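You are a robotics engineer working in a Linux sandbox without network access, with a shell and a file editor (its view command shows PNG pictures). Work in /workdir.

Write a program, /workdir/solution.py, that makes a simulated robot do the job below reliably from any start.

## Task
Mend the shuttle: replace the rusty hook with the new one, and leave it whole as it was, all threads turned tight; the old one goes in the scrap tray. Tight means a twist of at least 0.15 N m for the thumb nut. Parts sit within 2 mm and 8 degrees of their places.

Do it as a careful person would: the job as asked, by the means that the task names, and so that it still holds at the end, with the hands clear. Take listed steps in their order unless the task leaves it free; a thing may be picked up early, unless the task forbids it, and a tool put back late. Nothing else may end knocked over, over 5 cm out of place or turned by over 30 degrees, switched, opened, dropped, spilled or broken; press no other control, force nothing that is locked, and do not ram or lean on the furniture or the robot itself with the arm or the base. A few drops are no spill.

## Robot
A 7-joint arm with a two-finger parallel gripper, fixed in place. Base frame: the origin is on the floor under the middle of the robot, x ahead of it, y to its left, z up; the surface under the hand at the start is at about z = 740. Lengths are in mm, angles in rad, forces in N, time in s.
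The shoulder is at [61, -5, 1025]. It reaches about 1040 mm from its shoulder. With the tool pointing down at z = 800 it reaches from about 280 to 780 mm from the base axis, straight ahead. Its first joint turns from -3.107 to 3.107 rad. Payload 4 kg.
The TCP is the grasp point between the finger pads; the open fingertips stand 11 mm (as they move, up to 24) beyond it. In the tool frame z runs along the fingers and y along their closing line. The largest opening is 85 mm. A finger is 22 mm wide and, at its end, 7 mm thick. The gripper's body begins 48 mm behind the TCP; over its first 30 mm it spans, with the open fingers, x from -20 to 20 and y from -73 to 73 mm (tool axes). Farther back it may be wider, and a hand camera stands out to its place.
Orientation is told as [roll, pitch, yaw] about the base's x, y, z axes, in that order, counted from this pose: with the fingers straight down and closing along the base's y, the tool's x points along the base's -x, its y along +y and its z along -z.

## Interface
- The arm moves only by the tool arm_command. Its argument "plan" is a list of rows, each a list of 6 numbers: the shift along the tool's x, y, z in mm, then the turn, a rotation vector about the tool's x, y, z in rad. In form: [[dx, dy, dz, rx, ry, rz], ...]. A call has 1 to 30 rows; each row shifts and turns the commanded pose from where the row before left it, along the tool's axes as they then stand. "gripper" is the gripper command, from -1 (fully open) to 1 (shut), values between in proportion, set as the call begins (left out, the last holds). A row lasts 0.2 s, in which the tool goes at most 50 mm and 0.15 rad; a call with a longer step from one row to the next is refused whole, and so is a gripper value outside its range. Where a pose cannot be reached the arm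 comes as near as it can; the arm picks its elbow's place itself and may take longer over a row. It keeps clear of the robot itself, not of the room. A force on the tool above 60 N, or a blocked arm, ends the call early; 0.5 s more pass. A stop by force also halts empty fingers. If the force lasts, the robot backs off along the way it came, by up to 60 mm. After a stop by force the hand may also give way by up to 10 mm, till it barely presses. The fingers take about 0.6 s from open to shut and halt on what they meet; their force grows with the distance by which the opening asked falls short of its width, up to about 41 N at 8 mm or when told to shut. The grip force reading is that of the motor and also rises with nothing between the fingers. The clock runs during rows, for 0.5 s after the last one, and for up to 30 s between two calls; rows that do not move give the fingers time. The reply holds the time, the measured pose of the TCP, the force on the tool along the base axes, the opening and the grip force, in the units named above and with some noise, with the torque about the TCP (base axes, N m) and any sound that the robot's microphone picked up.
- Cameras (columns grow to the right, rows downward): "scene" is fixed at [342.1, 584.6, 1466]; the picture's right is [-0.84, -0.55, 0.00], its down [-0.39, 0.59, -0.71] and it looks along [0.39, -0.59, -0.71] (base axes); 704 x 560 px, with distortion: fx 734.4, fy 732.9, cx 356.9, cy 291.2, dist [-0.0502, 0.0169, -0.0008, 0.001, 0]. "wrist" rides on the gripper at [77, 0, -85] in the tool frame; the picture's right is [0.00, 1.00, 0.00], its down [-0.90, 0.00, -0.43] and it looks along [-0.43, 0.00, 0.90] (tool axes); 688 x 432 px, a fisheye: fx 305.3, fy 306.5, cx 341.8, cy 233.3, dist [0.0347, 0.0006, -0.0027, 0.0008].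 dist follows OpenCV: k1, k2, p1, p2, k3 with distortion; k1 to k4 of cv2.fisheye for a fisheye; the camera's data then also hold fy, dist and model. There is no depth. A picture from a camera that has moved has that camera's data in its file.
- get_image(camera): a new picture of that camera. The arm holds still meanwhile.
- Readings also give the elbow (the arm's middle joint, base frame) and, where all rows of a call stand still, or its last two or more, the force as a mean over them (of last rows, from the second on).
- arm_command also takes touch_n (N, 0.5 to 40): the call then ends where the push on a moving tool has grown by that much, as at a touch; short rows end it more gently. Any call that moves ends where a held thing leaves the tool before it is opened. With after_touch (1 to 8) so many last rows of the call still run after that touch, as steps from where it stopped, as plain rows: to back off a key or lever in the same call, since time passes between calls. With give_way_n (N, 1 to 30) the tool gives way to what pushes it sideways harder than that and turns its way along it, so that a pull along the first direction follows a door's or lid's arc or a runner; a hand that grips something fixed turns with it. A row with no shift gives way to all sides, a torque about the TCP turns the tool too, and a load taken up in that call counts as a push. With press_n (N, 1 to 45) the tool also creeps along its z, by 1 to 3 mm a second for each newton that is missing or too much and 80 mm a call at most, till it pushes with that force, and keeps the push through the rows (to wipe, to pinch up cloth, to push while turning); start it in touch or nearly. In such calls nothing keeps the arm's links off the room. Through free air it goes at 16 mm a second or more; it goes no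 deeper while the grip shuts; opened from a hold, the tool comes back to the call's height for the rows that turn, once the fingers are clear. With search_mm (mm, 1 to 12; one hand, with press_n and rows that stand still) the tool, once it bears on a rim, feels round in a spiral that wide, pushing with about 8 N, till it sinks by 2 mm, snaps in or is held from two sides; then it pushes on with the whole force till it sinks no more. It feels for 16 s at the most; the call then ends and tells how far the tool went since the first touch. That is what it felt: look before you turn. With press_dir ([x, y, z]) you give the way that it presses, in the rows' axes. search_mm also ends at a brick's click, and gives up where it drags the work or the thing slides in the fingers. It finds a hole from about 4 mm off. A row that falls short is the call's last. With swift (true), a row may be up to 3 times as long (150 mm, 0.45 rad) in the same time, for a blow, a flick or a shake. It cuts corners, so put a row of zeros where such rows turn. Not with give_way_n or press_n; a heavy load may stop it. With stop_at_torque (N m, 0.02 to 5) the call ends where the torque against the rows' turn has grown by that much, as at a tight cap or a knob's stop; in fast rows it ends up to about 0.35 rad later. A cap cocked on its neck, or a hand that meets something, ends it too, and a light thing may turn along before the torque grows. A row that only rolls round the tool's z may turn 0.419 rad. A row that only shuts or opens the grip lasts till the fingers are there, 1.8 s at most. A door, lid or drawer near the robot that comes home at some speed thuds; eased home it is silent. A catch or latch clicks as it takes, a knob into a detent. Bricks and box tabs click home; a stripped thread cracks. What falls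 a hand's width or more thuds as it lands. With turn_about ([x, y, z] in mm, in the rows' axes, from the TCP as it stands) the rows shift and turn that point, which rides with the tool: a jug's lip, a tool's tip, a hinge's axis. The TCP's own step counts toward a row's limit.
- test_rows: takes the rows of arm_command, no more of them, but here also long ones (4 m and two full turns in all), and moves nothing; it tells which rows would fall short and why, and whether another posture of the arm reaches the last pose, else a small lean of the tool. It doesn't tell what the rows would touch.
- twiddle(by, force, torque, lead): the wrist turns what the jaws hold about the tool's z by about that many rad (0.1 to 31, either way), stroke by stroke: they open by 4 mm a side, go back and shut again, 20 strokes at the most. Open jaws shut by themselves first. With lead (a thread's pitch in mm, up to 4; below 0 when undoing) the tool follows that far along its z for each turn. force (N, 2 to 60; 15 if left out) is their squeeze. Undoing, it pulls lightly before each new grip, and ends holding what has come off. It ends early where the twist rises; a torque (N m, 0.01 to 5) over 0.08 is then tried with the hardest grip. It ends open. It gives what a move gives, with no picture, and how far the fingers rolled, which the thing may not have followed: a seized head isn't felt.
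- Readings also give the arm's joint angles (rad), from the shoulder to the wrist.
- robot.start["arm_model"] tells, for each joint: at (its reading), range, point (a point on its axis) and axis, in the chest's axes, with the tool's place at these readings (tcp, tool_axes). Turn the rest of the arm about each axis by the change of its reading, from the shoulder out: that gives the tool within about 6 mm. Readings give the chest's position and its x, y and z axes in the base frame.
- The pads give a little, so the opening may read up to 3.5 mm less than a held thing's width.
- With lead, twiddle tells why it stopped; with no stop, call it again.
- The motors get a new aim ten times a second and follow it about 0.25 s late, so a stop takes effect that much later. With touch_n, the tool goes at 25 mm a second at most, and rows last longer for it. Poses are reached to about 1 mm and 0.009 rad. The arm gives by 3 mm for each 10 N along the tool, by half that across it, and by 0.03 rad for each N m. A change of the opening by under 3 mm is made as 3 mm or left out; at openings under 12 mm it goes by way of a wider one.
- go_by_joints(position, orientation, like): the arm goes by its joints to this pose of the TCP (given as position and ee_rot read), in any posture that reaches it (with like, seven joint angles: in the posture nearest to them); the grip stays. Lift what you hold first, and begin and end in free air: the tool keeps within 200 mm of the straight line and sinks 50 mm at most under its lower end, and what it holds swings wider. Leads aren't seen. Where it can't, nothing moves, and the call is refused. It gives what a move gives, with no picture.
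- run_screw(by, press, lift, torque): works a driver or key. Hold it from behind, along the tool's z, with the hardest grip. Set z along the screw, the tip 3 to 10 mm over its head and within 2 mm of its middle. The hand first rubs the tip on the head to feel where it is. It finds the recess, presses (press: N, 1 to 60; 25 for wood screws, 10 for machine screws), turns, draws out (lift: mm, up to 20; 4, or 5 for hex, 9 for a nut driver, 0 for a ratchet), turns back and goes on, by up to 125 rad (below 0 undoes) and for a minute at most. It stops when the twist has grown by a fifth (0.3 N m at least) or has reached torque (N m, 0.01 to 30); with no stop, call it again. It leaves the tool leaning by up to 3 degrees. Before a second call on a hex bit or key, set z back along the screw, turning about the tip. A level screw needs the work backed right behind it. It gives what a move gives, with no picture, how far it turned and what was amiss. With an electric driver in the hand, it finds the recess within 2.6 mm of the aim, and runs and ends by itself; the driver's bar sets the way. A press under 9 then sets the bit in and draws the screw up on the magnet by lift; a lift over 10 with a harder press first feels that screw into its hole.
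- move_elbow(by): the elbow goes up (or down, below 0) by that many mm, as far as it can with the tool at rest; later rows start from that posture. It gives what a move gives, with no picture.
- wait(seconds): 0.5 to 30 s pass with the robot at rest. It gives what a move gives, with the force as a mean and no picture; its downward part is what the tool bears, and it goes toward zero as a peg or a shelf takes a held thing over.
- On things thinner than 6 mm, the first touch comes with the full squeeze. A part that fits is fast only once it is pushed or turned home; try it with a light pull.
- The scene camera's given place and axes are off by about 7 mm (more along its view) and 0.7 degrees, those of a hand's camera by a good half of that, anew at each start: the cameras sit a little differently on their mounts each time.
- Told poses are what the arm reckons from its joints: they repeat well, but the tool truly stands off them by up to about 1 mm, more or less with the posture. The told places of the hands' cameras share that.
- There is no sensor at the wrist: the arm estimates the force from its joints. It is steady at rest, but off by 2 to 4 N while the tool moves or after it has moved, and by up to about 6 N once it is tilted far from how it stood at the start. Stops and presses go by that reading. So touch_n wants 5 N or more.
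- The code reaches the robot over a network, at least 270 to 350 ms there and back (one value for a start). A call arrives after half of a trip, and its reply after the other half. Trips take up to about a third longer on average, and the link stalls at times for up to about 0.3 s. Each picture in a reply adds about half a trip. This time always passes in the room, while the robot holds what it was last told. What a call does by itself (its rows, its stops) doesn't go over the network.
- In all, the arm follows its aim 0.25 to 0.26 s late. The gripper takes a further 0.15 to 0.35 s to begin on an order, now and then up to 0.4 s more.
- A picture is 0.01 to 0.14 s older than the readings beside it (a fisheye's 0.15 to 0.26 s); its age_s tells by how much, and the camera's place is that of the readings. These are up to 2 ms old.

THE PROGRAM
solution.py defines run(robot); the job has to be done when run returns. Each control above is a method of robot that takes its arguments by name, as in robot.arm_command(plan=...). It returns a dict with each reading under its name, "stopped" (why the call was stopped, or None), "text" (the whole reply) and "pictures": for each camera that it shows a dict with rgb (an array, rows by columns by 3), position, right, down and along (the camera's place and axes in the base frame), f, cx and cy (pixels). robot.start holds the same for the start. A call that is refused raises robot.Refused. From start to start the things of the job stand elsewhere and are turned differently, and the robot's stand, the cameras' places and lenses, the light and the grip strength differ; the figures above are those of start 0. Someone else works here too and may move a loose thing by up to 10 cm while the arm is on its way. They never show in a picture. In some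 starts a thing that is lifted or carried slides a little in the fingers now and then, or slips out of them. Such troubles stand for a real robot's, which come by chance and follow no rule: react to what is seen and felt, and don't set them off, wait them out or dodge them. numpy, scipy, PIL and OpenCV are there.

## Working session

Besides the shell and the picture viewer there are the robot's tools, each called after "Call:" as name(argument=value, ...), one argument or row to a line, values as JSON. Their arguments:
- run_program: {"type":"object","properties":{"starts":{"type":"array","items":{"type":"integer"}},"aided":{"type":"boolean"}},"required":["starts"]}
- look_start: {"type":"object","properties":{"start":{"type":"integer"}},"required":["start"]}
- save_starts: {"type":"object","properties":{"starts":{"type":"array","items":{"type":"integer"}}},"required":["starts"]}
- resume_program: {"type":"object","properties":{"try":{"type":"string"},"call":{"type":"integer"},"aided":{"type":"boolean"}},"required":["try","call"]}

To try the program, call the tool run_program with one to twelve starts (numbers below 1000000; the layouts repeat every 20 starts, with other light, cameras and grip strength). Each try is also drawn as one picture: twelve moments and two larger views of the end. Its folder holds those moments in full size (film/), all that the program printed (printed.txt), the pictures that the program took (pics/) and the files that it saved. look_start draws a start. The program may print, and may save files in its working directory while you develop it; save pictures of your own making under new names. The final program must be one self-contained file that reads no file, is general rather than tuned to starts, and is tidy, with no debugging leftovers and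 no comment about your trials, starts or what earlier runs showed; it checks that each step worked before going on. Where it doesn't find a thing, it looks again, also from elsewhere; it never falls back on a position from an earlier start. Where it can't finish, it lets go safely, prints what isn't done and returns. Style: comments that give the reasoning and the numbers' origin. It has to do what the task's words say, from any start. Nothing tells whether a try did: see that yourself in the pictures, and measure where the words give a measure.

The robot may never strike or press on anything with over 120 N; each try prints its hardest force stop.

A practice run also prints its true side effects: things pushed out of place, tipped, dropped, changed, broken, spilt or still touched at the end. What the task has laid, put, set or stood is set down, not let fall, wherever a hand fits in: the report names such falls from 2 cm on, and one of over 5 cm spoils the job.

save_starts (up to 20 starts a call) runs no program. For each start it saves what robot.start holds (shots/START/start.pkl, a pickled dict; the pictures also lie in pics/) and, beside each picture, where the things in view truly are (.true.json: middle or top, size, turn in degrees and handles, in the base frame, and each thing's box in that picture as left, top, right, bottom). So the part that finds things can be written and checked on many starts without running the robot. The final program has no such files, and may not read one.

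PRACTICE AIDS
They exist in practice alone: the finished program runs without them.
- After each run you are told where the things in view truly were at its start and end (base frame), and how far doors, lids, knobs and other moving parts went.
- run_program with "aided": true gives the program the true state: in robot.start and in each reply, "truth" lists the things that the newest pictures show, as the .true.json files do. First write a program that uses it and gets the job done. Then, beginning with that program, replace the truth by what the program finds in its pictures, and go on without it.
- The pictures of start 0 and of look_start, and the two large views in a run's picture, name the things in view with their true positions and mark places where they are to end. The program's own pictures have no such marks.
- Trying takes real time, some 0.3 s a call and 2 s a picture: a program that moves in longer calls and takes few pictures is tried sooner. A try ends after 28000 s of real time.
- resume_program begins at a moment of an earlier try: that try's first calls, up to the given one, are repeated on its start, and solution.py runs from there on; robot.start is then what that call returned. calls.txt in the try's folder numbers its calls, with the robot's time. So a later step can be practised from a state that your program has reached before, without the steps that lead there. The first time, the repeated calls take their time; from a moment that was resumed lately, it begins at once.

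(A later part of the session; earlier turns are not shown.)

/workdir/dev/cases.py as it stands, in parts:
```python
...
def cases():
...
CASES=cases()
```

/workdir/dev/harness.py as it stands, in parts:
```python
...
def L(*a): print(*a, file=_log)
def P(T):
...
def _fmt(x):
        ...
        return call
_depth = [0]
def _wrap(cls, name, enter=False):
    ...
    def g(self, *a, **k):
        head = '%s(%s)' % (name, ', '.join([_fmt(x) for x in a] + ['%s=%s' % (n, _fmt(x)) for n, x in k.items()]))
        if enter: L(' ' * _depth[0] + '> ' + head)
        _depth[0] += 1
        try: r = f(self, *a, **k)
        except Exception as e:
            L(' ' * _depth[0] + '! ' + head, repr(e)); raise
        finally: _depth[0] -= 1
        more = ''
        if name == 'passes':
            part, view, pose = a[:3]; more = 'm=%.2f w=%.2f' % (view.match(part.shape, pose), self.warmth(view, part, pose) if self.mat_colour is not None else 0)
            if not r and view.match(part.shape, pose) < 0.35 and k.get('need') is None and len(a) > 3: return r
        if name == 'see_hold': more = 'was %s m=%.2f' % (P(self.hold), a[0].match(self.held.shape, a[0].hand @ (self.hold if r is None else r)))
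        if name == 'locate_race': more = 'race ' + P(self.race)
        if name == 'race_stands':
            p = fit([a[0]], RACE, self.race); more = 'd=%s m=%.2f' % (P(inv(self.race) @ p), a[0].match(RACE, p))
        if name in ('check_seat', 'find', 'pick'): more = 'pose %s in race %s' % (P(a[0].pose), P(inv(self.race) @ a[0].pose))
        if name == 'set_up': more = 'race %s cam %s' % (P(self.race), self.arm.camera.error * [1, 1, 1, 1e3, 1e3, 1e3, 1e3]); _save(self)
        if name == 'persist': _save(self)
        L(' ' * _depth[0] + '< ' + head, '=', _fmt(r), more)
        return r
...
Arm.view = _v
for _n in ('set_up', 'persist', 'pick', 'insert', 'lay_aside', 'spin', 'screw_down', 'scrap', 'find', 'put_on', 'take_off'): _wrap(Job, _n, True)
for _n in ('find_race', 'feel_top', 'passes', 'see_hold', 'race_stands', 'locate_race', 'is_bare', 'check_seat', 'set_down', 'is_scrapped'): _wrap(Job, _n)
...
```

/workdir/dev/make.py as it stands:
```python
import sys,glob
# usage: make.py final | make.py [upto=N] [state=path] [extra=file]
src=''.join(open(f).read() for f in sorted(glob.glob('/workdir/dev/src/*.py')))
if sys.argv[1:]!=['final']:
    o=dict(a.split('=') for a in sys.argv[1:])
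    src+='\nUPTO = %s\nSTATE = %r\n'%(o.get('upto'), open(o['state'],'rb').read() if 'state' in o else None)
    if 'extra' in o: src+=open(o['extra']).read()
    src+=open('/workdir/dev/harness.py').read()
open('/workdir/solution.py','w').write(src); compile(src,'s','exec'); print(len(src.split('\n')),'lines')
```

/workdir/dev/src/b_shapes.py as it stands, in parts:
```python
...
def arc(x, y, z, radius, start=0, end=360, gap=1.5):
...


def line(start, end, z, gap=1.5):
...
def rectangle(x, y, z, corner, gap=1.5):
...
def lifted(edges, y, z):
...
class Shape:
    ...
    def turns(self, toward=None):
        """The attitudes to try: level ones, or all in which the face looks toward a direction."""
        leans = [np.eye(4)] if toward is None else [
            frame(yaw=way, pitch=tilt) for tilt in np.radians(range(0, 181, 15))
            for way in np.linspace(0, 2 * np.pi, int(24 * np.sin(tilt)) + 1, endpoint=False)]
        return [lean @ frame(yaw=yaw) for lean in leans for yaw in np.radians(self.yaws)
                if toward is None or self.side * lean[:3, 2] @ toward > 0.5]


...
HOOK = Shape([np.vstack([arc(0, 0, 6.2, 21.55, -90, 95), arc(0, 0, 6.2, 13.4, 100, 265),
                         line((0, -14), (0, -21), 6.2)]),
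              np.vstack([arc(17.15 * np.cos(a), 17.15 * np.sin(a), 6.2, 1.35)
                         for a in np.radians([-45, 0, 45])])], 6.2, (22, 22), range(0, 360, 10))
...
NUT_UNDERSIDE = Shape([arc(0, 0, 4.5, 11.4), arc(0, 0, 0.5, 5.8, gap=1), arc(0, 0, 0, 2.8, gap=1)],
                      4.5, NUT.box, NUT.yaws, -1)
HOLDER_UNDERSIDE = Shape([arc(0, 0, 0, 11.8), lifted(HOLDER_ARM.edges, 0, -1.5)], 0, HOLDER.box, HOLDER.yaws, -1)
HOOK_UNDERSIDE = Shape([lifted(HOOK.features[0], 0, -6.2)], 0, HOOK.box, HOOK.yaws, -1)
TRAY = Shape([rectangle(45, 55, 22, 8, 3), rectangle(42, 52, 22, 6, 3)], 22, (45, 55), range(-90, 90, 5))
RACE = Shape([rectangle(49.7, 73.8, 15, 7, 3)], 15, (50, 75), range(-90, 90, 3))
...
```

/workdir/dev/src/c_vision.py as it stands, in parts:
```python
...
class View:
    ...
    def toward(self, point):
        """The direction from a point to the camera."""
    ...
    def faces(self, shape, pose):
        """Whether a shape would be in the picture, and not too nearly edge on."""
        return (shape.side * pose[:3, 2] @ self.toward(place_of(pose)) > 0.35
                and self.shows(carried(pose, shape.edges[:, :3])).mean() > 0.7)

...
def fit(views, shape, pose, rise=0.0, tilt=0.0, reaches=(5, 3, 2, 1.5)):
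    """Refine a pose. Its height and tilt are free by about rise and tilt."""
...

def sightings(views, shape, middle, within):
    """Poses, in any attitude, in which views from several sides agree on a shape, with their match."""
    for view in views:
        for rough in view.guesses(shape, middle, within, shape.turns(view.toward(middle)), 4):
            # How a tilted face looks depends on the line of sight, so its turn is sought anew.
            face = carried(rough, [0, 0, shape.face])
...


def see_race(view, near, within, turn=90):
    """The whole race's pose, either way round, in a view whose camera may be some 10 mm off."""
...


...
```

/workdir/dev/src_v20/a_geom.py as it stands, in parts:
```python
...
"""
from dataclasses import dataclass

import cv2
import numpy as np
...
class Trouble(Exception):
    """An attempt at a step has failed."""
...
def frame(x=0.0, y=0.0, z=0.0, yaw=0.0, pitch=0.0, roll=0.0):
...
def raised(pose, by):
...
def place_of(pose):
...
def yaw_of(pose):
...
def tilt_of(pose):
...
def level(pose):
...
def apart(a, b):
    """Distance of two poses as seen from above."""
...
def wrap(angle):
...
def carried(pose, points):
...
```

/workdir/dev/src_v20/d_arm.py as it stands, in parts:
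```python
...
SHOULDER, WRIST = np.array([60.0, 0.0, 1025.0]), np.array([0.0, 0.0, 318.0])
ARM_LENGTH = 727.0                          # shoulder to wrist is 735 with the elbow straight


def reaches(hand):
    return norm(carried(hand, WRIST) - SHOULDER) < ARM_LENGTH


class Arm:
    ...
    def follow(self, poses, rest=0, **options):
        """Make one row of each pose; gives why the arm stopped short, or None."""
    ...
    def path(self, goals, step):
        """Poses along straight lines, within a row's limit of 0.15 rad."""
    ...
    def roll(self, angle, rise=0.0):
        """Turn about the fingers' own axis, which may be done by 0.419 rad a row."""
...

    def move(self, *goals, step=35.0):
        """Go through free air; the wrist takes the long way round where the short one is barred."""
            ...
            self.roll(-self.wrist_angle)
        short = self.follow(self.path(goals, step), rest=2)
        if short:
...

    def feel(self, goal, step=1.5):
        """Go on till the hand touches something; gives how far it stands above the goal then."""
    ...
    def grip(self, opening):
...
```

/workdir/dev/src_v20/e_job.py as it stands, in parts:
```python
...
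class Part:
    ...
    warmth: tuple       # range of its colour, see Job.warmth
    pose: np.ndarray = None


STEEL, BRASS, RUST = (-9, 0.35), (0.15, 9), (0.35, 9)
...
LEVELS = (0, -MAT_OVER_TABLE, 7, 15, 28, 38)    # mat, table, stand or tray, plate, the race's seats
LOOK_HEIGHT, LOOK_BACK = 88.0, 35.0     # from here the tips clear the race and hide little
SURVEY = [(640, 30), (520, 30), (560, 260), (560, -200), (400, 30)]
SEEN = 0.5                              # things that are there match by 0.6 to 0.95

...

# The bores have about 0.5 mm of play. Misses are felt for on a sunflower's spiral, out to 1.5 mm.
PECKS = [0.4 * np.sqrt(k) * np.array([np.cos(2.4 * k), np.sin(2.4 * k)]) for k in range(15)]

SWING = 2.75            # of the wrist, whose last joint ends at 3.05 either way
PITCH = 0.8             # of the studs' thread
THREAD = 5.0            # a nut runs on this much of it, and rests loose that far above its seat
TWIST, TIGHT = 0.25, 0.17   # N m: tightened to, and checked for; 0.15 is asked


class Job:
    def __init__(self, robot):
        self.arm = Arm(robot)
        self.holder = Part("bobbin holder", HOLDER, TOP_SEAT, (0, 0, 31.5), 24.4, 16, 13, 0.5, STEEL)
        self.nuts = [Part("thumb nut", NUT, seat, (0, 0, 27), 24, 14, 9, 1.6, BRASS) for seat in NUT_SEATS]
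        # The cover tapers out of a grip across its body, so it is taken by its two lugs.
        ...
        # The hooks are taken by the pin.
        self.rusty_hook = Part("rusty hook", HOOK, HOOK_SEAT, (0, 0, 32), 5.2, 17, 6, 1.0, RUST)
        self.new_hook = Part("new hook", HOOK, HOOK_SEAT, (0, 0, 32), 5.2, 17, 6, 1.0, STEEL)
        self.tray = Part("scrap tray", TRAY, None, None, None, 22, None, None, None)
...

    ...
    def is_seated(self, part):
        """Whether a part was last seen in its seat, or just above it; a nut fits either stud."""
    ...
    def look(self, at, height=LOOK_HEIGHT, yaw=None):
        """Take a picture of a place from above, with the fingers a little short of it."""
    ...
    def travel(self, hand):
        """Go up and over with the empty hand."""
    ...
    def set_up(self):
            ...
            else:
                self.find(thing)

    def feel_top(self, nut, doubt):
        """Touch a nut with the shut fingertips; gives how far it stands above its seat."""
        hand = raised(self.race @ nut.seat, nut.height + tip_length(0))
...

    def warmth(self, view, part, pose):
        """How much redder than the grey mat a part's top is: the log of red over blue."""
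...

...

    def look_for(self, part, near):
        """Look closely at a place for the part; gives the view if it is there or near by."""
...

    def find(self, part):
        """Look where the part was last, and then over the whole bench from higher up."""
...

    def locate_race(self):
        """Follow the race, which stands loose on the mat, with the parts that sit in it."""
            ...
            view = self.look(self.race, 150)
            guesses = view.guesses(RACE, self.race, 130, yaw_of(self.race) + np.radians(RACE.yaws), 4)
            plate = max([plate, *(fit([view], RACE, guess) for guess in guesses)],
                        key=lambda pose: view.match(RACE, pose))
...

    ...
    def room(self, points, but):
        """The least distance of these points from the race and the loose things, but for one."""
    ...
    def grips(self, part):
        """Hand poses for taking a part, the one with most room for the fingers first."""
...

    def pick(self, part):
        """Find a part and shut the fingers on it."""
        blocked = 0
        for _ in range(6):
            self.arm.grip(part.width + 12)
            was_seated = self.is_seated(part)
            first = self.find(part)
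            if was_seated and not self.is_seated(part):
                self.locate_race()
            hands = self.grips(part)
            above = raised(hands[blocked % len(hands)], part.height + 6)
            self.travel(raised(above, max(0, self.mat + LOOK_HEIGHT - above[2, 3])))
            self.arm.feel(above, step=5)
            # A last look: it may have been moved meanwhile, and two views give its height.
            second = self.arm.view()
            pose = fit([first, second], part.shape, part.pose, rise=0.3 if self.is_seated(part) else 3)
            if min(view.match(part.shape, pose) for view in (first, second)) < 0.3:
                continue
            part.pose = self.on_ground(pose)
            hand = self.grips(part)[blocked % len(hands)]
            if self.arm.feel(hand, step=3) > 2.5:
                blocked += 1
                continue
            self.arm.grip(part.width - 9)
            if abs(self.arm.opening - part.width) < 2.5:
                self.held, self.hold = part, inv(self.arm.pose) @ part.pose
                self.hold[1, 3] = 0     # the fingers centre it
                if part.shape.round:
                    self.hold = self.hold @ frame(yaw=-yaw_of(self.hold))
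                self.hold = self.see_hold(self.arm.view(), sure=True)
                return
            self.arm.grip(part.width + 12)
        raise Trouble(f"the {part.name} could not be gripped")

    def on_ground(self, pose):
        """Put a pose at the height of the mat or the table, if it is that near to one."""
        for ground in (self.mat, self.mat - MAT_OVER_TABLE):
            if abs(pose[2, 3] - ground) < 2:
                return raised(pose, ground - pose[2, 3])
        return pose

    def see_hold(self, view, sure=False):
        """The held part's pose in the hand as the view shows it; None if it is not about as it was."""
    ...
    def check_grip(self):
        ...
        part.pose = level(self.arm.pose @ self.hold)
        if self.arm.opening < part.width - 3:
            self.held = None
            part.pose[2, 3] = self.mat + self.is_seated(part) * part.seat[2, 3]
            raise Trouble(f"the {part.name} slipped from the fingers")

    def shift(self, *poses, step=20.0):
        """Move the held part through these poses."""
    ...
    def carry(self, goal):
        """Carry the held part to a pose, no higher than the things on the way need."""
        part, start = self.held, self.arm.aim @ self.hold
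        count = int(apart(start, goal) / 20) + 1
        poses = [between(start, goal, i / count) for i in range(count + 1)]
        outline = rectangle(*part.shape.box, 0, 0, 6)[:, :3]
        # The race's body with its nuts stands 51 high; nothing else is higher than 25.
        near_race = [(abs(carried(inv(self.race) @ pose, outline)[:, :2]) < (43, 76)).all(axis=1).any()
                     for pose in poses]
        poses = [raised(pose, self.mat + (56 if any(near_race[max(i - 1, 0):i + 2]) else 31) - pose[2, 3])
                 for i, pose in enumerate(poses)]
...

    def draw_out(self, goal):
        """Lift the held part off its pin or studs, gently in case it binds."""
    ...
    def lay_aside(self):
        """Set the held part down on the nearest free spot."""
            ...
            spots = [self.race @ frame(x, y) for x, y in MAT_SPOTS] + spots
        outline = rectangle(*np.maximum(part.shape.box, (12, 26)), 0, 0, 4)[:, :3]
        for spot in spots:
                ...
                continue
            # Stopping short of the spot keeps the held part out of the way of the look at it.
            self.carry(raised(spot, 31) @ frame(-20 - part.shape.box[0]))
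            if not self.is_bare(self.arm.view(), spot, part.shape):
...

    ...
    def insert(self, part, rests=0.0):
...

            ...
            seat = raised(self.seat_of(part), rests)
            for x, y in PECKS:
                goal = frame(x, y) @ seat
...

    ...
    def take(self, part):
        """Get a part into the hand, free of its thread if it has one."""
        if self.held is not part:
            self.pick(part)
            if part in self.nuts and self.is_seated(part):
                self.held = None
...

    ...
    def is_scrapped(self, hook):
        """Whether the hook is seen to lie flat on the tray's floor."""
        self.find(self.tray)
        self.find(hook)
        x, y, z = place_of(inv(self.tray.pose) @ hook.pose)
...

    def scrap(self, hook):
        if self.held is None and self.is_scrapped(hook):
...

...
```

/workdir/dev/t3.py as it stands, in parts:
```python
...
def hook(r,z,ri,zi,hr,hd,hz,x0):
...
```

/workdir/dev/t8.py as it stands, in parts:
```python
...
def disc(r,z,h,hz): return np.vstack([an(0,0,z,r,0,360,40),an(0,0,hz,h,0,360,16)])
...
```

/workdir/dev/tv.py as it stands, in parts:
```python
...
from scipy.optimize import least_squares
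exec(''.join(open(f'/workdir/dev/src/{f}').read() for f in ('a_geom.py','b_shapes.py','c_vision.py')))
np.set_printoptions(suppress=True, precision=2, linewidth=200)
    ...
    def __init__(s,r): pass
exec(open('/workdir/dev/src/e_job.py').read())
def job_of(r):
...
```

View /workdir/pics/a.png

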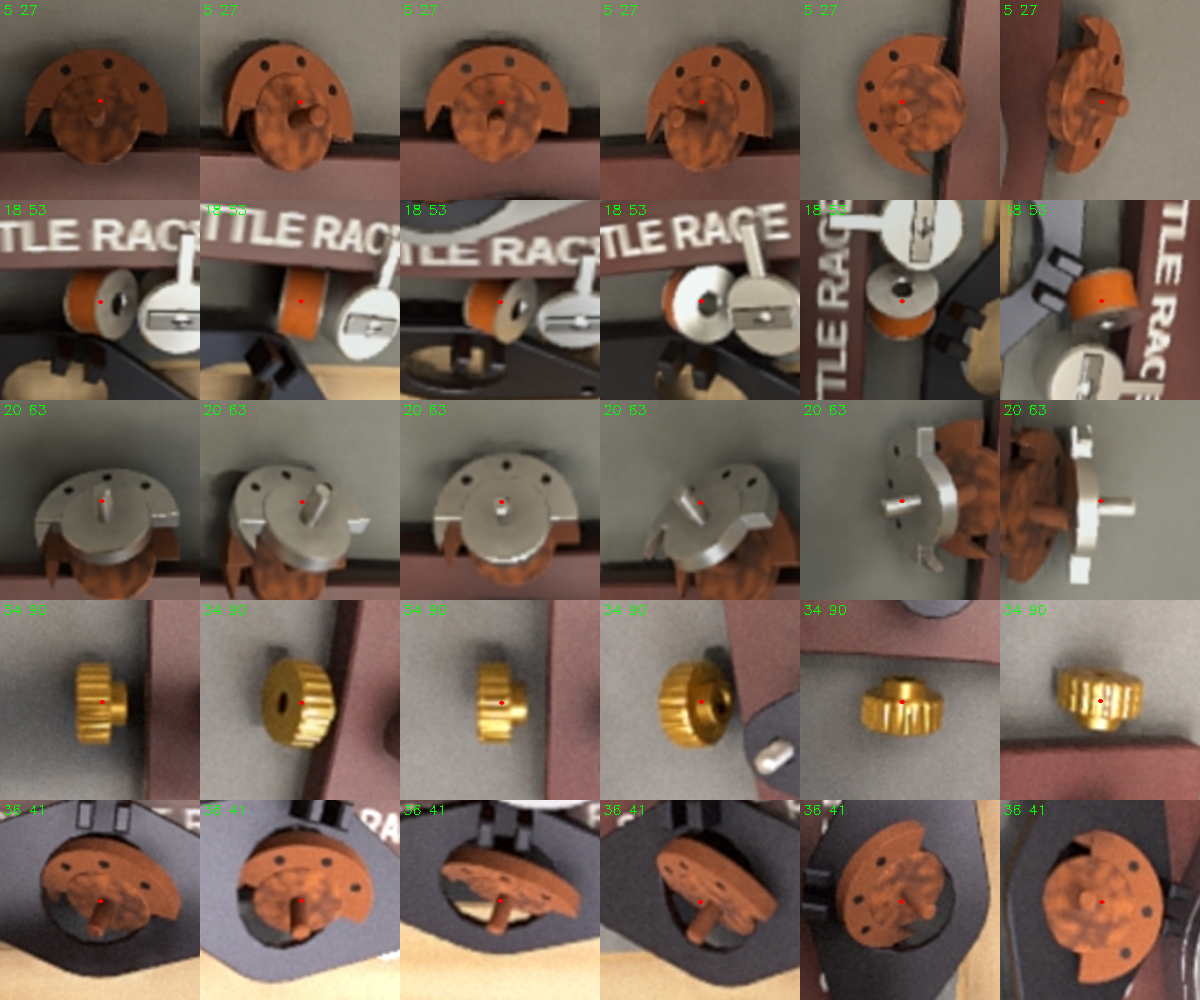

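```bash
cd /workdir; python3 - <<'EOF'
def sub(s,a,b,new):
    i=s.index(a); j=s.index(b,i); return s[:i]+new+s[j:]
p='dev/src/b_shapes.py'; s=open(p).read()
s=s.replace("self.side * lean[:3, 2] @ toward > 0.5]","self.side * lean[:3, 2] @ toward > 0.55]")
s=s.replace("HOOK_UNDERSIDE = Shape([lifted(HOOK.features[0], 0, -6.2)], 0,","HOOK_UNDERSIDE = Shape([lifted(HOOK.features[0], 0, -6.2), arc(0, 0, 0, 21.55, 94, 110)], 0,")
open(p,'w').write(s)

p='dev/src/c_vision.py'; s=open(p).read()
s=s.replace("@ self.toward(place_of(pose)) > 0.35","@ self.toward(place_of(pose)) > 0.3")
s=sub(s,"def sightings(","def see_race(",'''def sightings(view, views, shape, middle):
    """Poses of any attitude that one view suggests for a shape, and how well all views agree."""
    for rough in view.guesses(shape, middle, 100, shape.turns(view.toward(middle)), 4):
        # How a tilted face looks depends on the line of sight, so its turn is sought anew.
        face = carried(rough, [0, 0, shape.face])
        sight = view.toward(face)
        for guess in view.guesses(shape, face, 4, shape.turns(sight), 1):
            guess = fit([view], shape, guess, rise=0.5, tilt=0.1)
            facing = [other for other in views if other.faces(shape, guess)]
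            if len(facing) < 2:
                continue
            # One view leaves the distance open; the others settle it.
            pose = max((frame(*sight * depth) @ guess for depth in range(-36, 37, 2)),
                       key=lambda pose: sum(other.match(shape, pose) for other in facing
                                            if other is not view))
            pose = fit(facing, shape, pose, rise=3, tilt=0.2, reaches=(5, 4, 3, 2, 1.5))
            yield sum(other.match(shape, pose) for other in facing) / (len(facing) + 0.7), pose


''')
open(p,'w').write(s)

p='dev/src/d_arm.py'; s=open(p).read()
s=s.replace('''def reaches(hand):
    return norm(carried(hand, WRIST) - SHOULDER) < ARM_LENGTH
''','''def stretch(hand):
    return norm(carried(hand, WRIST) - SHOULDER)


def reaches(hand):
    return stretch(hand) < ARM_LENGTH
''')
s=sub(s,"    def move(self","        short = self.follow(self.path(goals",'''    def is_barred(self, goal):
        """Whether the short way round to a pose leads past the end of the wrist's last joint."""
        return abs(self.wrist_angle + wrap(yaw_of(goal) - yaw_of(self.aim))) > 3.0

    def move(self, *goals, step=35.0):
        """Go through free air."""
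        if self.is_barred(goals[-1]):
            self.roll(-self.wrist_angle)
''')
open(p,'w').write(s)

p='dev/src/e_job.py'; s=open(p).read()
s=s.replace('''    pose: np.ndarray = None

''','''    underside: Shape = None
    pose: np.ndarray = None
    upset: bool = False     # it may no longer stand upright

''',1)
s=s.replace('24.4, 16, 13, 0.5, STEEL)','24.4, 16, 13, 0.5, STEEL, HOLDER_UNDERSIDE)').replace('24, 14, 9, 1.6, BRASS)','24, 14, 9, 1.6, BRASS, NUT_UNDERSIDE)').replace('1.0, RUST)','1.0, RUST, HOOK_UNDERSIDE)').replace('1.0, STEEL)','1.0, STEEL, HOOK_UNDERSIDE)')
s=s.replace('''SEEN = 0.5 ''','''# Steps aside and turns of the hand that put the camera above a place and then all round it.
SIDES = [(0, 0, 0), (-40, 145, 0), (80, 72, 0), (80, -72, 0), (-40, -145, 0), (-125, -30, -1.5), (-125, 30, 1.5)]
SEEN = 0.5 ''')
s=sub(s,"# The bores have","SWING = 2.75",'''# The bores have about 0.5 mm of play. Misses are felt for on a sunflower's spiral, out to 1.5 mm.
PECKS = [0.4 * np.sqrt(k) * np.array([np.cos(2.4 * k), np.sin(2.4 * k), np.sin(1.7 * k) / np.sqrt(k or 1)])
         for k in range(15)]

# Near the ground the hand may pitch this far before its body, or its camera, would touch.
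CAMERA_UP, CAMERA_DOWN = np.radians([-60, 20])

''')
s=s.replace('''            else:
                self.find(thing)

    def feel_top''','''            elif not self.find(thing):
                raise Trouble(f"the {thing.name} is nowhere to be seen")

    def feel_top''')
s=sub(s,"    def warmth(","    def look_for(",'''    def has_colour(self, part, view, pose):
        """Whether a part's face is as much redder than the grey mat as it should be."""
        colour = view.colour(carried(pose, part.shape.features[0][:, :3] * [0.75, 0.75, 1]))
        red, _, blue = (colour + 8) / (self.mat_colour + 8)
        glares = part.warmth is BRASS and colour[0] > 240
        return part.warmth is None or glares or part.warmth[0] < np.log(red / blue) < part.warmth[1]

    def is_another(self, part, pose):
        """Whether another part is known to be there. In the race they sit one above the other."""
        return any(other is not part and other.pose is not None and apart(other.pose, pose) < 8
                   and (other.shape is part.shape or not self.is_seated(other))
                   for other in self.parts if part in self.parts)

    def passes(self, part, view, pose, need=SEEN):
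        """Whether this is the part: by its edges, its colour and its place."""
        return (view.match(part.shape, pose) > need and self.has_colour(part, view, pose)
                and not self.is_another(part, pose))

    def spot(self, part, view, near, within, need=SEEN):
        """Where a view shows the part upright, best first, on any of the levels that it may be on."""
        shape = part.shape
        poses = [fit([view], shape, guess, rise=1) for rise in LEVELS for guess in
                 view.guesses(shape, np.r_[near[:2, 3], self.mat + rise + shape.face], within, shape.turns(), 4)]
        return sorted((pose for pose in poses if self.passes(part, view, pose, need)),
                      key=lambda pose: -view.match(shape, pose))

''')
s=sub(s,"    def find(self, part)","    def locate_race(",'''    def places(self, thing):
        """Places all over the bench, from where a thing was last seen outward."""
        places = [self.race @ frame(x, y) for x in (0, -150, 110, -300) for y in (0, -170, 170, -340, 340)]
        return sorted(places, key=lambda place: apart(place, self.race if thing.pose is None else thing.pose))

    def find(self, thing):
        """Look for an upright thing over the whole bench, from higher up; gives whether it was seen."""
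        return any(self.look_for(thing, pose) for place in self.places(thing)
                   for pose in self.spot(thing, self.look(place, 170), place, 150, need=0.35)[:2])

    def look_round(self, part, near):
        """Look at a place from all sides for a part in any attitude; gives whether it was seen."""
        self.arm.grip(0)
        views = [self.look(frame(x, y) @ near, 100, turn) for x, y, turn in SIDES]
        best = enough = 0.4
        for view, rise in zip(views, cycle((15, 35, 0))):
            for shape in filter(None, (part.shape, part.underside)):
                for match, pose in sightings(view, views, shape, np.r_[near[:2, 3], self.mat + rise]):
                    if (match > best and not self.is_another(part, pose)
                            and sum(self.has_colour(part, other, pose) for other in views) > 2):
                        best, part.pose = match, pose
            if best > 0.6:
                break
        return best > enough

    def track_down(self, part):
        """Find a part that has fallen or been moved, in whatever way it lies."""
        if not (self.look_round(part, part.pose) or self.find(part)
                or any(self.look_round(part, place) for place in self.places(part)[:6])):
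            raise Trouble(f"the {part.name} is nowhere to be seen")
        part.upset = False

''')
s=s.replace('''            guesses = view.guesses(RACE, self.race, 130, yaw_of(self.race) + np.radians(RACE.yaws), 4)
''','''            turns = [frame(yaw=yaw_of(self.race)) @ turn for turn in RACE.turns()]
            guesses = view.guesses(RACE, carried(self.race, [0, 0, RACE.face]), 130, turns, 4)
''')
s=sub(s,"    def pick(self, part)","    def on_ground(",'''    def pick(self, part):
        """Find a part, stand it up if it has fallen, and shut the fingers on it."""
        tried = []
        for attempt in range(10):
            self.arm.grip(part.width + 12)
            was_seated = self.is_seated(part)
            view = None if part.upset else self.look_for(part, part.pose)
            if was_seated and not (view and self.is_seated(part)):
                self.locate_race()
            if view:
                if self.grasp(part, view, attempt):
                    return
                part.upset = True
            else:
                self.track_down(part)
                # The tilt is seen to about 0.07. A smaller one may be what has foiled the grasps.
                if tilt_of(part.pose) > 0.12 or (attempt > 2 and not self.is_seated(part)):
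                    self.stand_up(part, tried)
                part.pose = level(part.pose)
        raise Trouble(f"the {part.name} could not be gripped")

    def grasp(self, part, first, attempt):
        """Shut the fingers on an upright part that a view has just shown; gives whether they hold it."""
        hands = self.grips(part)
        choice = attempt // 2 % len(hands)
        above = raised(hands[choice], part.height + 6)
        self.travel(raised(above, max(0, self.mat + LOOK_HEIGHT - above[2, 3])))
        self.arm.feel(above, step=5)
        # A last look: it may have been moved meanwhile, and two views give its height.
        second = self.arm.view()
        pose = fit([first, second], part.shape, part.pose, rise=0.3 if self.is_seated(part) else 3)
        if min(view.match(part.shape, pose) for view in (first, second)) < 0.3:
            return False
        part.pose = self.on_ground(pose)
        if self.arm.feel(self.grips(part)[choice], step=3) > 2.5:
            return False
        self.arm.grip(part.width - 9)
        if abs(self.arm.opening - part.width) > 2.5:
            self.arm.grip(self.arm.opening + 12)
            return False
        self.held, self.hold = part, inv(self.arm.pose) @ part.pose
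        self.hold[1, 3] = 0     # the fingers centre it
        if part.shape.round:
            self.hold = self.hold @ frame(yaw=-yaw_of(self.hold))
        self.hold = self.see_hold(self.arm.view(), sure=True)
        return True

    def righting_grips(self, part):
        """Ways to take a fallen part so that pitching the hand stands it up: cost, hand and hold.

        What pitch is left over, the part tips back by itself, or it takes a second go.
        """
        waist, to_tcp = np.subtract(part.grip, (0, 0, 19)), frame(z=19)     # 5 mm inside the tips
        for turn in np.radians(range(-180, 180, 10)):
            if abs(wrap(2 * turn)) > 2 * part.leeway + 0.01:
                continue
            square = part.pose @ frame(*waist, turn)
            slope, lean = np.arcsin(square[2, 1]), np.arctan2(-square[2, 0], square[2, 2])
            lean += 2 * np.pi * (lean < -2.8)
            for pitch in np.arange(CAMERA_DOWN, -0.62, -0.08):
                hand = square @ frame(pitch=pitch - lean) @ to_tcp
                release = np.clip(pitch - lean, CAMERA_UP, CAMERA_DOWN)
                left = abs(lean - pitch + release)
                foot = frame(z=0.6 * part.shape.box[0] * np.sin(left))
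                cost = 4 * left + 3 * abs(slope) + pitch ** 2 + 2 * min(abs(pitch - lean), 1) ** 2
                # Set down with its arm or its wide half lowest, a part tips onto its foot.
                cost += (left > 1 and not part.shape.round) * abs(turn) + 0.1 * abs(yaw_of(hand))
                if reaches(raised(hand, 45)):
                    yield cost, hand, inv(foot @ frame(*waist, turn, release) @ to_tcp)

    def stand_up(self, part, tried):
        """Take a fallen part and lay it aside upright, shunning grips that have been tried."""
        ways = [(cost + sum(np.exp(-norm(place_of(hand - old)) / 8 - 3 * norm(hand[:3, :3] - old[:3, :3]))
                            for old in tried), hand, hold) for cost, hand, hold in self.righting_grips(part)]
        if not ways:
            raise Trouble(f"the {part.name} lies out of reach")
        _, hand, hold = min(ways, key=lambda way: way[0])
        tried.append(hand)
        part.upset = True
        # An overturned hook offers only its disc.
        self.arm.grip(12 + max(part.width, 2 * part.shape.box[1] * (tilt_of(part.pose) > 1.4)))
        above = hand @ frame(z=25)
        self.travel(raised(above, max(0, self.mat + LOOK_HEIGHT - above[2, 3])))
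        if self.arm.feel(above, step=5) > 3 or self.arm.feel(hand, step=2) > 12:
            return
        self.arm.grip(part.width - 9)
        if self.arm.opening < part.width - 3:
            self.arm.grip(part.width + 12)
            return
        self.held, self.hold = part, hold
        self.lay_aside()

''')
s=s.replace('''        if self.arm.opening < part.width - 3:
            self.held = None
''','''        if self.arm.opening < part.width - 3 or "left the tool" in str(self.arm.reading["stopped"]):
            self.held, part.upset = None, True
''')
s=s.replace('''        part, start = self.held, self.arm.aim @ self.hold
        count =''','''        part, start = self.held, self.arm.aim @ self.hold
        if part.upset or self.arm.is_barred(goal @ inv(self.hold)):
            # There is room for wide turns only above the race.
            self.draw_out(raised(start, self.mat + 65 - start[2, 3]))
            self.shift(frame(*place_of(self.arm.aim @ self.hold)) @ frame(*-place_of(goal)) @ goal)
            self.shift(raised(goal, self.mat + 65 - goal[2, 3]), goal)
            return
        count =''')
s=s.replace('''        self.arm.grip(part.width + 12)
        self.arm.move(raised(self.arm.aim, part.height + 6), step=10)''','''        self.arm.grip(self.arm.opening + 12)
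        self.arm.move(raised(self.arm.aim, part.height + 6), step=10)''')
s=sub(s,"        outline = rectangle(*np.maximum","            # Stopping short",'''        # A leaning hand needs room too, and may have to come from another side.
        body = carried(inv(self.hold), np.array(list(product([0], (-50, 0, 50), (50, 90)))))
        outline = np.vstack([rectangle(*np.maximum(part.shape.box, (12, 26)), 0, 0, 4)[:, :3],
                             body[body[:, 2] < 65]])
        for spot in (spot @ frame(yaw=turn) for turn in (0, 1.57, -1.57, 3.14) for spot in spots):
            hand = raised(spot @ inv(self.hold), 35)
            if (self.room(carried(spot, outline), part) < 6 or abs(yaw_of(hand)) > 2.3
                    or not FOLDED < stretch(hand) < ARM_LENGTH):
                continue
''')
s=s.replace("self.carry(raised(spot, 31) @ frame(-20 - part.shape.box[0]))","self.carry(raised(spot, 31) @ frame(*-(20 + part.shape.box[0]) * level(self.hold)[0, :2]))")
s=sub(s,"            for x, y in PECKS:","            break",'''            for count, (x, y, aside) in enumerate(PECKS):
                goal = frame(x, y) @ seat @ frame(yaw=aside / max(part.shape.box))
                over = raised(goal, part.meets - rests + 2)
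                self.shift(over)
                # The height is known to about 0.3; the holder's arm, off its notch, stands 1 high.
                if self.arm.feel(raised(goal, -3) @ inv(self.hold)) - 3 < 0.6 + 0.06 * count:
                    self.release()
                    part.pose = goal
                    return True
                self.arm.follow([raised(self.arm.aim, (over - self.arm.pose @ self.hold)[2, 3])])
''')
s=sub(s,"        self.find(self.tray)\n","    def scrap(",'''        if not (self.look_for(self.tray, self.tray.pose) or self.find(self.tray)):
            raise Trouble("the scrap tray is nowhere to be seen")
        if hook.upset or not self.look_for(hook, hook.pose):
            self.track_down(hook)
        x, y, z = place_of(inv(self.tray.pose) @ hook.pose)
        hook.upset = tilt_of(hook.pose) > 0.12
        return abs(x) < 27 and abs(y) < 37 and z < 10 and not hook.upset

''')
s=s.replace('''        if self.held is not part:
            self.pick(part)
''','''        if self.held is part and part.upset:
            self.lay_aside()
        if self.held is not part:
            self.pick(part)
''')
open(p,'w').write(s)
p='dev/src/d_arm.py'; s=open(p).read()
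s=s.replace("# shoulder to wrist is 735 with the elbow straight\n","# shoulder to wrist is 735 with the elbow straight\nFOLDED = 330.0                              # nearer than this the elbow is close to its stop\n")
open(p,'w').write(s)
p='dev/src/a_geom.py'; s=open(p).read()
s=s.replace("from dataclasses import dataclass\n","from dataclasses import dataclass\nfrom itertools import cycle, product\n")
open(p,'w').write(s)
p='dev/harness.py'; s=open(p).read()
s=s.replace("'m=%.2f w=%.2f' % (view.match(part.shape, pose), self.warmth(view, part, pose) if self.mat_colour is not None else 0)","'m=%.2f w=%.2f' % (view.match(part.shape, pose), _warmth(self, view, part, pose))")
s=s.replace("_depth = [0]","""def _warmth(job, view, part, pose):
    red, _, blue = (view.colour(carried(pose, part.shape.features[0][:, :3] * [0.75, 0.75, 1])) + 8) / (job.mat_colour + 8)
    return np.log(red / blue)
_sight = sightings
def sightings(view, views, shape, middle):
    out = list(_sight(view, views, shape, middle))
    L('    sightings', _fmt(view), _fmt(shape), [('%.2f' % m, P(p)) for m, p in sorted(out, key=lambda x: -x[0])[:2]])
    return out
_depth = [0]""")
s=s.replace("('check_seat', 'find', 'pick')","('check_seat', 'find', 'pick', 'look_round')")
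s=s.replace("'put_on', 'take_off'): _wrap","'put_on', 'take_off', 'look_round', 'stand_up', 'grasp'): _wrap")
open(p,'w').write(s)
EOF
python3 dev/make.py; cat > dev/t11.py <<'EOF'
exec(open('/workdir/dev/cases.py').read())
cv2.setNumThreads(1)
CEN={'thumb nut':(0,0,7),'bobbin':(0,0,6),'bobbin holder':(7,0,8),'race cover':(0,0,7.5),'new hook':(4,0,9),'rusty hook':(4,0,9)}
for i in eval(sys.argv[1]):
    c=CASES[i]; r=c['run']; vs=[r.view(n) for n in c['calls']]; vs=[vs[k] for k in (0,1,2,3,5,4)]
    j=job_of(r); part=next(p for p in j.parts if p.name==c['name'])
    for p in j.parts: p.pose=None
    j.arm.grip=lambda w:None; it=cycle(vs); j.look=lambda *a: next(it); SIDES=[(0,0,0)]*6
    t=np.array(c['truth'][0]); t0=time.time()
    near=frame(*(t[:2]+np.random.default_rng(i).uniform(-35,35,2)))
    log=[]; _s=globals().setdefault('_s',sightings)
    def sightings(*a):
        o=list(_s(*a)); log.extend(o); return o
    ok=j.look_round(part,near)
    def d(m,p): return '%.2f e%.1f t%.0f'%(m,norm(carried(p,np.array(CEN[c['name']]))-t),np.degrees(tilt_of(p)))
    log.sort(key=lambda x:-x[0]); out=[]; seen=[]
    for m,p in log:
        if any(norm(place_of(p-q))<2.5 and norm(p[:3,2]-q[:3,2])<.2 for q in seen): continue
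        seen.append(p); out.append(d(m,p)+('*' if p is part.pose else ''))
    plan=''
    if ok:
        w=sorted(j.righting_grips(part),key=lambda w:w[0])
        if w:
            cost,hand,hold=w[0]; true=inv(hand)@part.pose
            plan='hand yaw %.0f tilt %.0f slope %.0f rel %.0f left %.0f'%tuple(np.degrees([yaw_of(hand),tilt_of(hand),np.arcsin(hand[2,1]),tilt_of(hold),tilt_of(inv(hold)@true)]))
        else: plan='NO WAY'
    print(i,c['name'][:10],c['truth'][2],ok,'|',' | '.join(out[:2]),'%.0fs'%(time.time()-t0),plan,flush=True)
EOF
export OMP_NUM_THREADS=1 OPENBLAS_NUM_THREADS=1; (python3 dev/t11.py "range(0,45,2)" > /tmp/a.txt 2>&1 &  python3 dev/t11.py "range(1,45,2)" > /tmp/b.txt 2>&1; wait); sort -n /tmp/a.txt /tmp/b.txt
```

```text
1293 lines
    w=sorted(j.righting_grips(part),key=lambda w:w[0])
    w=sorted(j.righting_grips(part),key=lambda w:w[0])
  File "/workdir/dev/t11.py", line 22, in <module>
  File "/workdir/dev/t11.py", line 22, in <module>
  File "<string>", line 343, in righting_grips
  File "<string>", line 343, in righting_grips
NameError: name 'reaches' is not defined
NameError: name 'reaches' is not defined
Traceback (most recent call last):
Traceback (most recent call last):
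```

```bash
cd /workdir; sed -i "s/('a_geom.py','b_shapes.py','c_vision.py')/('a_geom.py','b_shapes.py','c_vision.py','d_arm.py')/" dev/tv.py; export OMP_NUM_THREADS=1 OPENBLAS_NUM_THREADS=1; (python3 dev/t11.py "range(0,45,2)" > /tmp/a.txt 2>&1 &  python3 dev/t11.py "range(1,45,2)" > /tmp/b.txt 2>&1; wait); sort -n /tmp/a.txt /tmp/b.txt
```

```text
Still running in the background as job /tmp/bash_jobs.1000/24e9b1092bcd (pid 5547).
```

```bash
cat /tmp/bash_jobs.1000/24e9b1092bcd/stdout
```

```text
0 bobbin hol 180 True | 0.63 e0.9 t177* | 0.33 e12.6 t143 59s hand yaw -10 tilt 20 slope 1 rel 60 left 103
1 thumb nut 42 True | 0.60 e1.3 t44* | 0.35 e41.8 t4 5s hand yaw -83 tilt 31 slope -3 rel 13 left 0
2 thumb nut 41 True | 0.63 e1.3 t43* | 0.23 e33.7 t13 2s hand yaw 42 tilt 20 slope -0 rel 23 left 0
3 race cover 37 True | 0.71 e1.0 t36* | 0.27 e54.9 t15 92s hand yaw 1 tilt 26 slope -1 rel 10 left 0
4 bobbin 180 True | 0.81 e0.6 t2* | 0.48 e89.9 t34 1s hand yaw 0 tilt 2 slope -1 rel 1 left 0
5 rusty hook 27 True | 0.75 e1.5 t26* | 0.72 e11.4 t154 38s hand yaw -3 tilt 15 slope -2 rel 10 left 0
6 new hook 27 True | 0.76 e1.1 t26* | 0.62 e11.6 t154 34s hand yaw -4 tilt 15 slope 1 rel 10 left 0
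7 bobbin hol 180 True | 0.65 e0.8 t176* | 0.37 e10.7 t137 38s hand yaw -23 tilt 20 slope 1 rel 60 left 104
8 thumb nut 180 True | 0.70 e0.7 t180* | 0.43 e5.0 t1 3s hand yaw -37 tilt 20 slope -0 rel 60 left 100
9 race cover 22 True | 0.69 e1.3 t21* | 0.25 e61.6 t9 28s hand yaw 0 tilt 12 slope 0 rel 9 left 0
10 new hook 148 True | 0.52 e5.8 t139* | 0.35 e3.2 t159 220s hand yaw -13 tilt 3 slope -1 rel 60 left 82
11 bobbin hol 180 True | 0.64 e1.3 t177* | 0.18 e5.5 t26 39s hand yaw 3 tilt 20 slope 1 rel 60 left 103
12 thumb nut 180 True | 0.65 e1.2 t179* | 0.48 e5.1 t1 2s hand yaw -0 tilt 20 slope -0 rel 60 left 101
13 thumb nut 42 True | 0.71 e0.8 t43* | 0.31 e102.7 t63 2s hand yaw 95 tilt 30 slope -2 rel 13 left 0
14 new hook 41 True | 0.69 e1.5 t40* | 0.51 e4.0 t30 35s hand yaw -8 tilt 11 slope 3 rel 29 left 0
15 bobbin hol 9 True | 0.69 e1.2 t9* | 0.39 e25.9 t105 40s hand yaw 10 tilt 8 slope -1 rel 1 left 0
16 thumb nut 90 True | 0.47 e95.7 t3* | 0.26 e102.9 t89 13s hand yaw 52 tilt 3 slope 0 rel 0 left 0
17 race cover 22 True | 0.73 e1.7 t21* | 0.21 e24.6 t40 50s hand yaw -21 tilt 14 slope 8 rel 8 left 0
18 bobbin 53 True | 0.57 e0.1 t52* | 0.46 e63.4 t19 8s hand yaw 94 tilt 35 slope -2 rel 17 left 0
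19 rusty hook 31 True | 0.72 e0.2 t31* | 0.68 e12.2 t149 35s hand yaw -0 tilt 15 slope -0 rel 16 left 0
20 new hook 63 True | 0.61 e1.0 t62* | 0.48 e2.9 t51 39s hand yaw 10 tilt 11 slope 3 rel 51 left 0
21 bobbin hol 30 True | 0.64 e0.8 t30* | 0.29 e27.0 t122 41s hand yaw 13 tilt 21 slope -0 rel 9 left 0
22 thumb nut 42 True | 0.60 e0.3 t39* | 0.59 e88.7 t5 13s hand yaw -90 tilt 26 slope 1 rel 13 left 0
23 thumb nut 180 True | 0.66 e0.6 t180* | 0.44 e4.4 t0 2s hand yaw 46 tilt 20 slope 0 rel 60 left 100
24 rusty hook 27 True | 0.78 e0.4 t27* | 0.54 e12.0 t153 34s hand yaw -15 tilt 17 slope 5 rel 10 left 0
25 new hook 34 True | 0.73 e0.4 t33* | 0.66 e12.1 t147 36s hand yaw 1 tilt 15 slope 0 rel 17 left 0
26 bobbin hol 180 True | 0.65 e0.8 t174* | 0.31 e85.0 t130 40s hand yaw 9 tilt 20 slope 4 rel 60 left 104
27 thumb nut 180 True | 0.69 e0.3 t180* | 0.39 e4.7 t1 3s hand yaw 0 tilt 20 slope 0 rel 60 left 100
28 thumb nut 180 True | 0.66 e0.3 t180* | 0.43 e4.5 t0 3s hand yaw 20 tilt 20 slope 0 rel 60 left 100
29 race cover 21 True | 0.67 e1.5 t21* | 0.28 e63.7 t2 118s hand yaw -1 tilt 12 slope 0 rel 8 left 0
30 bobbin 90 False | 0.46 e0.7 t85 | 0.23 e8.8 t25 8s 
31 rusty hook 30 True | 0.70 e0.5 t29* | 0.65 e12.6 t151 41s hand yaw -0 tilt 15 slope -0 rel 14 left 0
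32 new hook 21 True | 0.70 e0.6 t20* | 0.56 e12.2 t160 40s hand yaw -1 tilt 11 slope -1 rel 9 left 0
33 bobbin hol 9 True | 0.67 e0.7 t9* | 0.40 e3.0 t32 43s hand yaw 9 tilt 8 slope -1 rel 2 left 0
34 thumb nut 90 False | 0.32 e44.6 t10 | 0.31 e42.8 t4 16s 
35 thumb nut 26 True | 0.75 e0.8 t25* | 0.31 e43.0 t4 3s hand yaw 90 tilt 17 slope 1 rel 9 left 0
36 rusty hook 41 True | 0.66 e0.9 t41* | 0.49 e65.7 t177 84s hand yaw -34 tilt 26 slope 1 rel 15 left 0
37 new hook 148 True | 0.56 e1.5 t150* | 0.44 e81.4 t173 250s hand yaw -1 tilt 2 slope -2 rel 60 left 88
38 bobbin hol 180 True | 0.62 e0.4 t176* | 0.25 e117.7 t155 43s hand yaw 15 tilt 20 slope 1 rel 60 left 104
39 thumb nut 41 True | 0.57 e0.4 t38* | 0.52 e88.9 t6 15s hand yaw -86 tilt 26 slope -2 rel 13 left 0
40 thumb nut 43 True | 0.62 e0.3 t45* | 0.31 e86.0 t6 5s hand yaw 14 tilt 20 slope 1 rel 25 left 0
41 race cover 37 True | 0.69 e1.2 t36* | 0.24 e4.9 t30 121s hand yaw 0 tilt 26 slope -1 rel 10 left 0
42 bobbin 180 True | 0.79 e1.0 t1* | 0.22 e78.9 t53 1s hand yaw 3 tilt 2 slope -1 rel 1 left 0
43 rusty hook 39 True | 0.68 e0.4 t38* | 0.24 e61.3 t143 38s hand yaw -21 tilt 26 slope -2 rel 12 left 0
44 new hook 148 True | 0.47 e81.1 t177* | 0.43 e3.7 t159 256s hand yaw -147 tilt 20 slope -2 rel 60 left 102
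```

```bash
cd /workdir; python3 - <<'EOF'
p='dev/src/b_shapes.py'; s=open(p).read()
i=s.index("HOOK_UNDERSIDE ="); j=s.index("TRAY = Shape")
s=s[:i]+'''HOOK_UNDERSIDE = Shape([np.vstack([arc(0, 0, 0, 21.55, -90, 110), arc(0, 0, 0, 13.4, 100, 265)]),
                        np.vstack([line((0, -14), (0, -21), 0, 1), line((-1, 17.2), (-7, 19.3), 0, 1)])],
                       0, HOOK.box, HOOK.yaws, -1)
'''+s[j:]
open(p,'w').write(s)
p='dev/src/e_job.py'; s=open(p).read()
s=s.replace("for other in views) > 2)","for other in views) > 1)").replace("            if best > 0.6:","            if best > 0.55:")
open(p,'w').write(s)
EOF
cat > dev/x3.py <<'EOF'

_shift = Job.shift; _persist = Job.persist; _arm = {}
def _p(self, step, part):
    if 'rng' not in _arm: _arm['rng'] = np.random.default_rng(int(abs(self.arm.camera.error[0]) * 1e4))
    _arm['on'] = _arm['rng'].random() < (PNUT if part in self.nuts else POTHER)
    return _persist(self, step, part)
def _s(self, *poses, step=20.0):
    if len(poses) > 4 and _arm.get('on'):
        rng = _arm['rng']; part = self.held
        fine = self.arm.path([p @ inv(self.hold) for p in poses], 4.0)
        loc = [abs(place_of(inv(self.race) @ h @ self.hold)[:2]) for h in fine]
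        ks = [k for k, (x, y) in enumerate(loc) if x < 68 and y < 92 and (x > 15 or y > 30) and 2 < k < len(fine) - 6]
        if ks:
            _arm['on'] = False
            k = rng.choice(ks)
            self.arm.follow(fine[:k - 1][::-4][::-1])
            self.arm.follow([fine[k - 2], fine[k], fine[k + 2], fine[k + 5]], rest=3, gripper=1 - 2 * (part.width + 14) / 85)
            part.pose = level(fine[k + 3] @ self.hold); part.pose[2, 3] = self.mat
            self.held, part.upset = None, True
            L('EXP drop', part.name, 'at', place_of(inv(self.race) @ part.pose))
            raise Trouble('test drop of ' + part.name)
    return _shift(self, *poses, step=step)
Job.shift = _s; Job.persist = _p
PNUT, POTHER = 0.6, 0.5
EOF
python3 dev/make.py extra=dev/x3.py; export OMP_NUM_THREADS=1 OPENBLAS_NUM_THREADS=1; (python3 dev/t11.py "(5,10,19)" > /tmp/a.txt 2>&1 &  python3 dev/t11.py "(37,31,30)" > /tmp/b.txt 2>&1; wait); sort -n /tmp/a.txt /tmp/b.txt
```

```text
1319 lines
5 rusty hook 27 True | 0.75 e1.5 t26* | 0.55 e2.4 t16 40s hand yaw -3 tilt 15 slope -2 rel 10 left 0
10 new hook 148 True | 0.56 e0.9 t150* | 0.41 e3.6 t159 149s hand yaw -1 tilt 3 slope 2 rel 60 left 89
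19 rusty hook 31 True | 0.72 e0.2 t31* | 0.57 e2.0 t21 34s hand yaw -0 tilt 15 slope -0 rel 16 left 0
30 bobbin 90 False | 0.46 e0.7 t85 | 0.23 e8.8 t25 8s 
31 rusty hook 30 True | 0.70 e0.5 t29* | 0.37 e62.0 t168 41s hand yaw -0 tilt 15 slope -0 rel 14 left 0
37 new hook 148 True | 0.57 e1.6 t150* | 0.25 e16.3 t128 40s hand yaw -3 tilt 2 slope -1 rel 60 left 88
```

Call:
run_program(
  starts=[56,57],
  aided=true,
)

```text
start 56: the program ran to its end; ended at 1062 s after 362 calls; force stops 0; side effects: none; picture: runs/021_start56/film.png
truly, at the start (base frame, mm): new hook middle [604.0, -145.0, 770.0], turned -90.0 degrees; race cover middle [608.0, 5.0, 792.0], turned -90.0 degrees; bobbin holder middle [615.0, 5.0, 793.0], turned -90.0 degrees; thumb nut middle [608.0, 55.0, 797.0], turned -90.0 degrees; thumb nut middle [608.0, -45.0, 797.0], turned -90.0 degrees; rusty hook middle [612.0, 5.0, 788.0], turned -90.0 degrees; scrap top [610.0, 230.0, 757.0], turned -90.0 degrees; shuttle race middle [608.0, 5.0, 776.0], turned -90.0 degrees; shuttle repair board middle [670.0, 5.0, 750.0], turned -90.0 degrees; scrap tray middle [610.0, 230.0, 764.0], turned -90.0 degrees
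truly, at the end (base frame, mm): new hook middle [604.0, -145.0, 770.0], turned -90.0 degrees; shuttle bobbin middle [608.0, 5.0, 791.0], turned -91.0 degrees; race cover middle [608.0, 5.0, 792.0], turned -90.0 degrees; bobbin holder middle [570.0, 92.0, 761.0], turned -94.0 degrees; thumb nut middle [608.0, 55.0, 797.0], turned -90.0 degrees; thumb nut middle [608.0, -45.0, 797.0], turned -90.0 degrees; rusty hook middle [612.0, 5.0, 788.0], turned -90.0 degrees; scrap top [630.0, 141.0, 757.0], turned -101.0 degrees; shuttle race middle [608.0, 5.0, 776.0], turned -90.0 degrees; scrap tray middle [630.0, 141.0, 764.0], turned -101.0 degrees; shuttle repair board middle [670.0, 5.0, 750.0], turned -90.0 degrees
Trying again: test drop of bobbin holder.
Trying again: the arm did not get there (stopped in row 3: the held thing left the tool; the commanded pose is now the measured one).
Trying again: the arm did not get there (stopped in row 3: the held thing left the tool; the commanded pose is now the measured one).
Trying again: the arm did not get there (stopped in row 3: the held thing left the tool; the commanded pose is now the measured one).
Trying again: the arm did not get there (stopped in row 3: the held thing left the tool; the commanded pose is now the measured one).
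Trying again: the bobbin holder could not be gripped.
Trying again: the arm did not get there (stopped in row 2: the held thing left the tool; the commanded pose is now the measured one).
Stopped: the arm did not get there (stopped in row 3: the held thing left the tool; the commanded pose is now the measured one). Not done: take off the bobbin holder; take off the thumb nut; take off the thumb nut; take off the race cover; take off the bobbin; lay the rusty hook in the scrap tray; fit the new hook; fit the bobbin; fit the race cover; fit the thumb nut; fit the thumb nut; fit the bobbin holder; see that the rusty hook is still in the tray.

start 57: the program ran to its end; ended at 1434 s after 647 calls; force stops 0; side effects: none; picture: runs/021_start57/film.png
truly, at the start (base frame, mm): new hook middle [604.0, -95.0, 770.0], turned -90.0 degrees; race cover middle [608.0, 55.0, 792.0], turned -90.0 degrees; bobbin holder middle [615.0, 55.0, 793.0], turned -90.0 degrees; thumb nut middle [608.0, 105.0, 797.0], turned -90.0 degrees; thumb nut middle [608.0, 5.0, 797.0], turned -90.0 degrees; rusty hook middle [612.0, 55.0, 788.0], turned -90.0 degrees; scrap top [610.0, 280.0, 757.0], turned -90.0 degrees
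truly, at the end (base frame, mm): new hook middle [612.0, 55.0, 788.0], turned -90.0 degrees; shuttle bobbin middle [608.0, 55.0, 791.0], turned -96.0 degrees; race cover middle [608.0, 55.0, 792.0], turned -90.0 degrees; bobbin holder middle [612.0, 173.0, 761.0], turned -97.0 degrees; thumb nut middle [376.0, 225.0, 747.0], turned 58.0 degrees; thumb nut middle [551.0, -57.0, 760.0], turned -146.0 degrees; rusty hook middle [603.0, 275.0, 766.0], turned -89.0 degrees; scrap top [610.0, 280.0, 757.0], turned -90.0 degrees; scrap tray middle [610.0, 280.0, 764.0], turned -90.0 degrees; shuttle race middle [608.0, 55.0, 776.0], turned -90.0 degrees; shuttle repair board middle [670.0, 55.0, 750.0], turned -90.0 degrees
Trying again: test drop of thumb nut.
Trying again: test drop of bobbin.
Trying again: test drop of rusty hook.
Trying again: test drop of thumb nut.
Trying again: the arm did not get there (out of reach).
Trying again: the arm did not get there (out of reach).
Trying again: the arm did not get there (out of reach).
Trying again: the arm did not get there (out of reach).
Trying again: the arm did not get there (out of reach).
Trying again: the arm did not get there (out of reach).
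Stopped: the arm did not get there (out of reach). Not done: fit the thumb nut; fit the thumb nut; fit the bobbin holder; see that the rusty hook is still in the tray.
```

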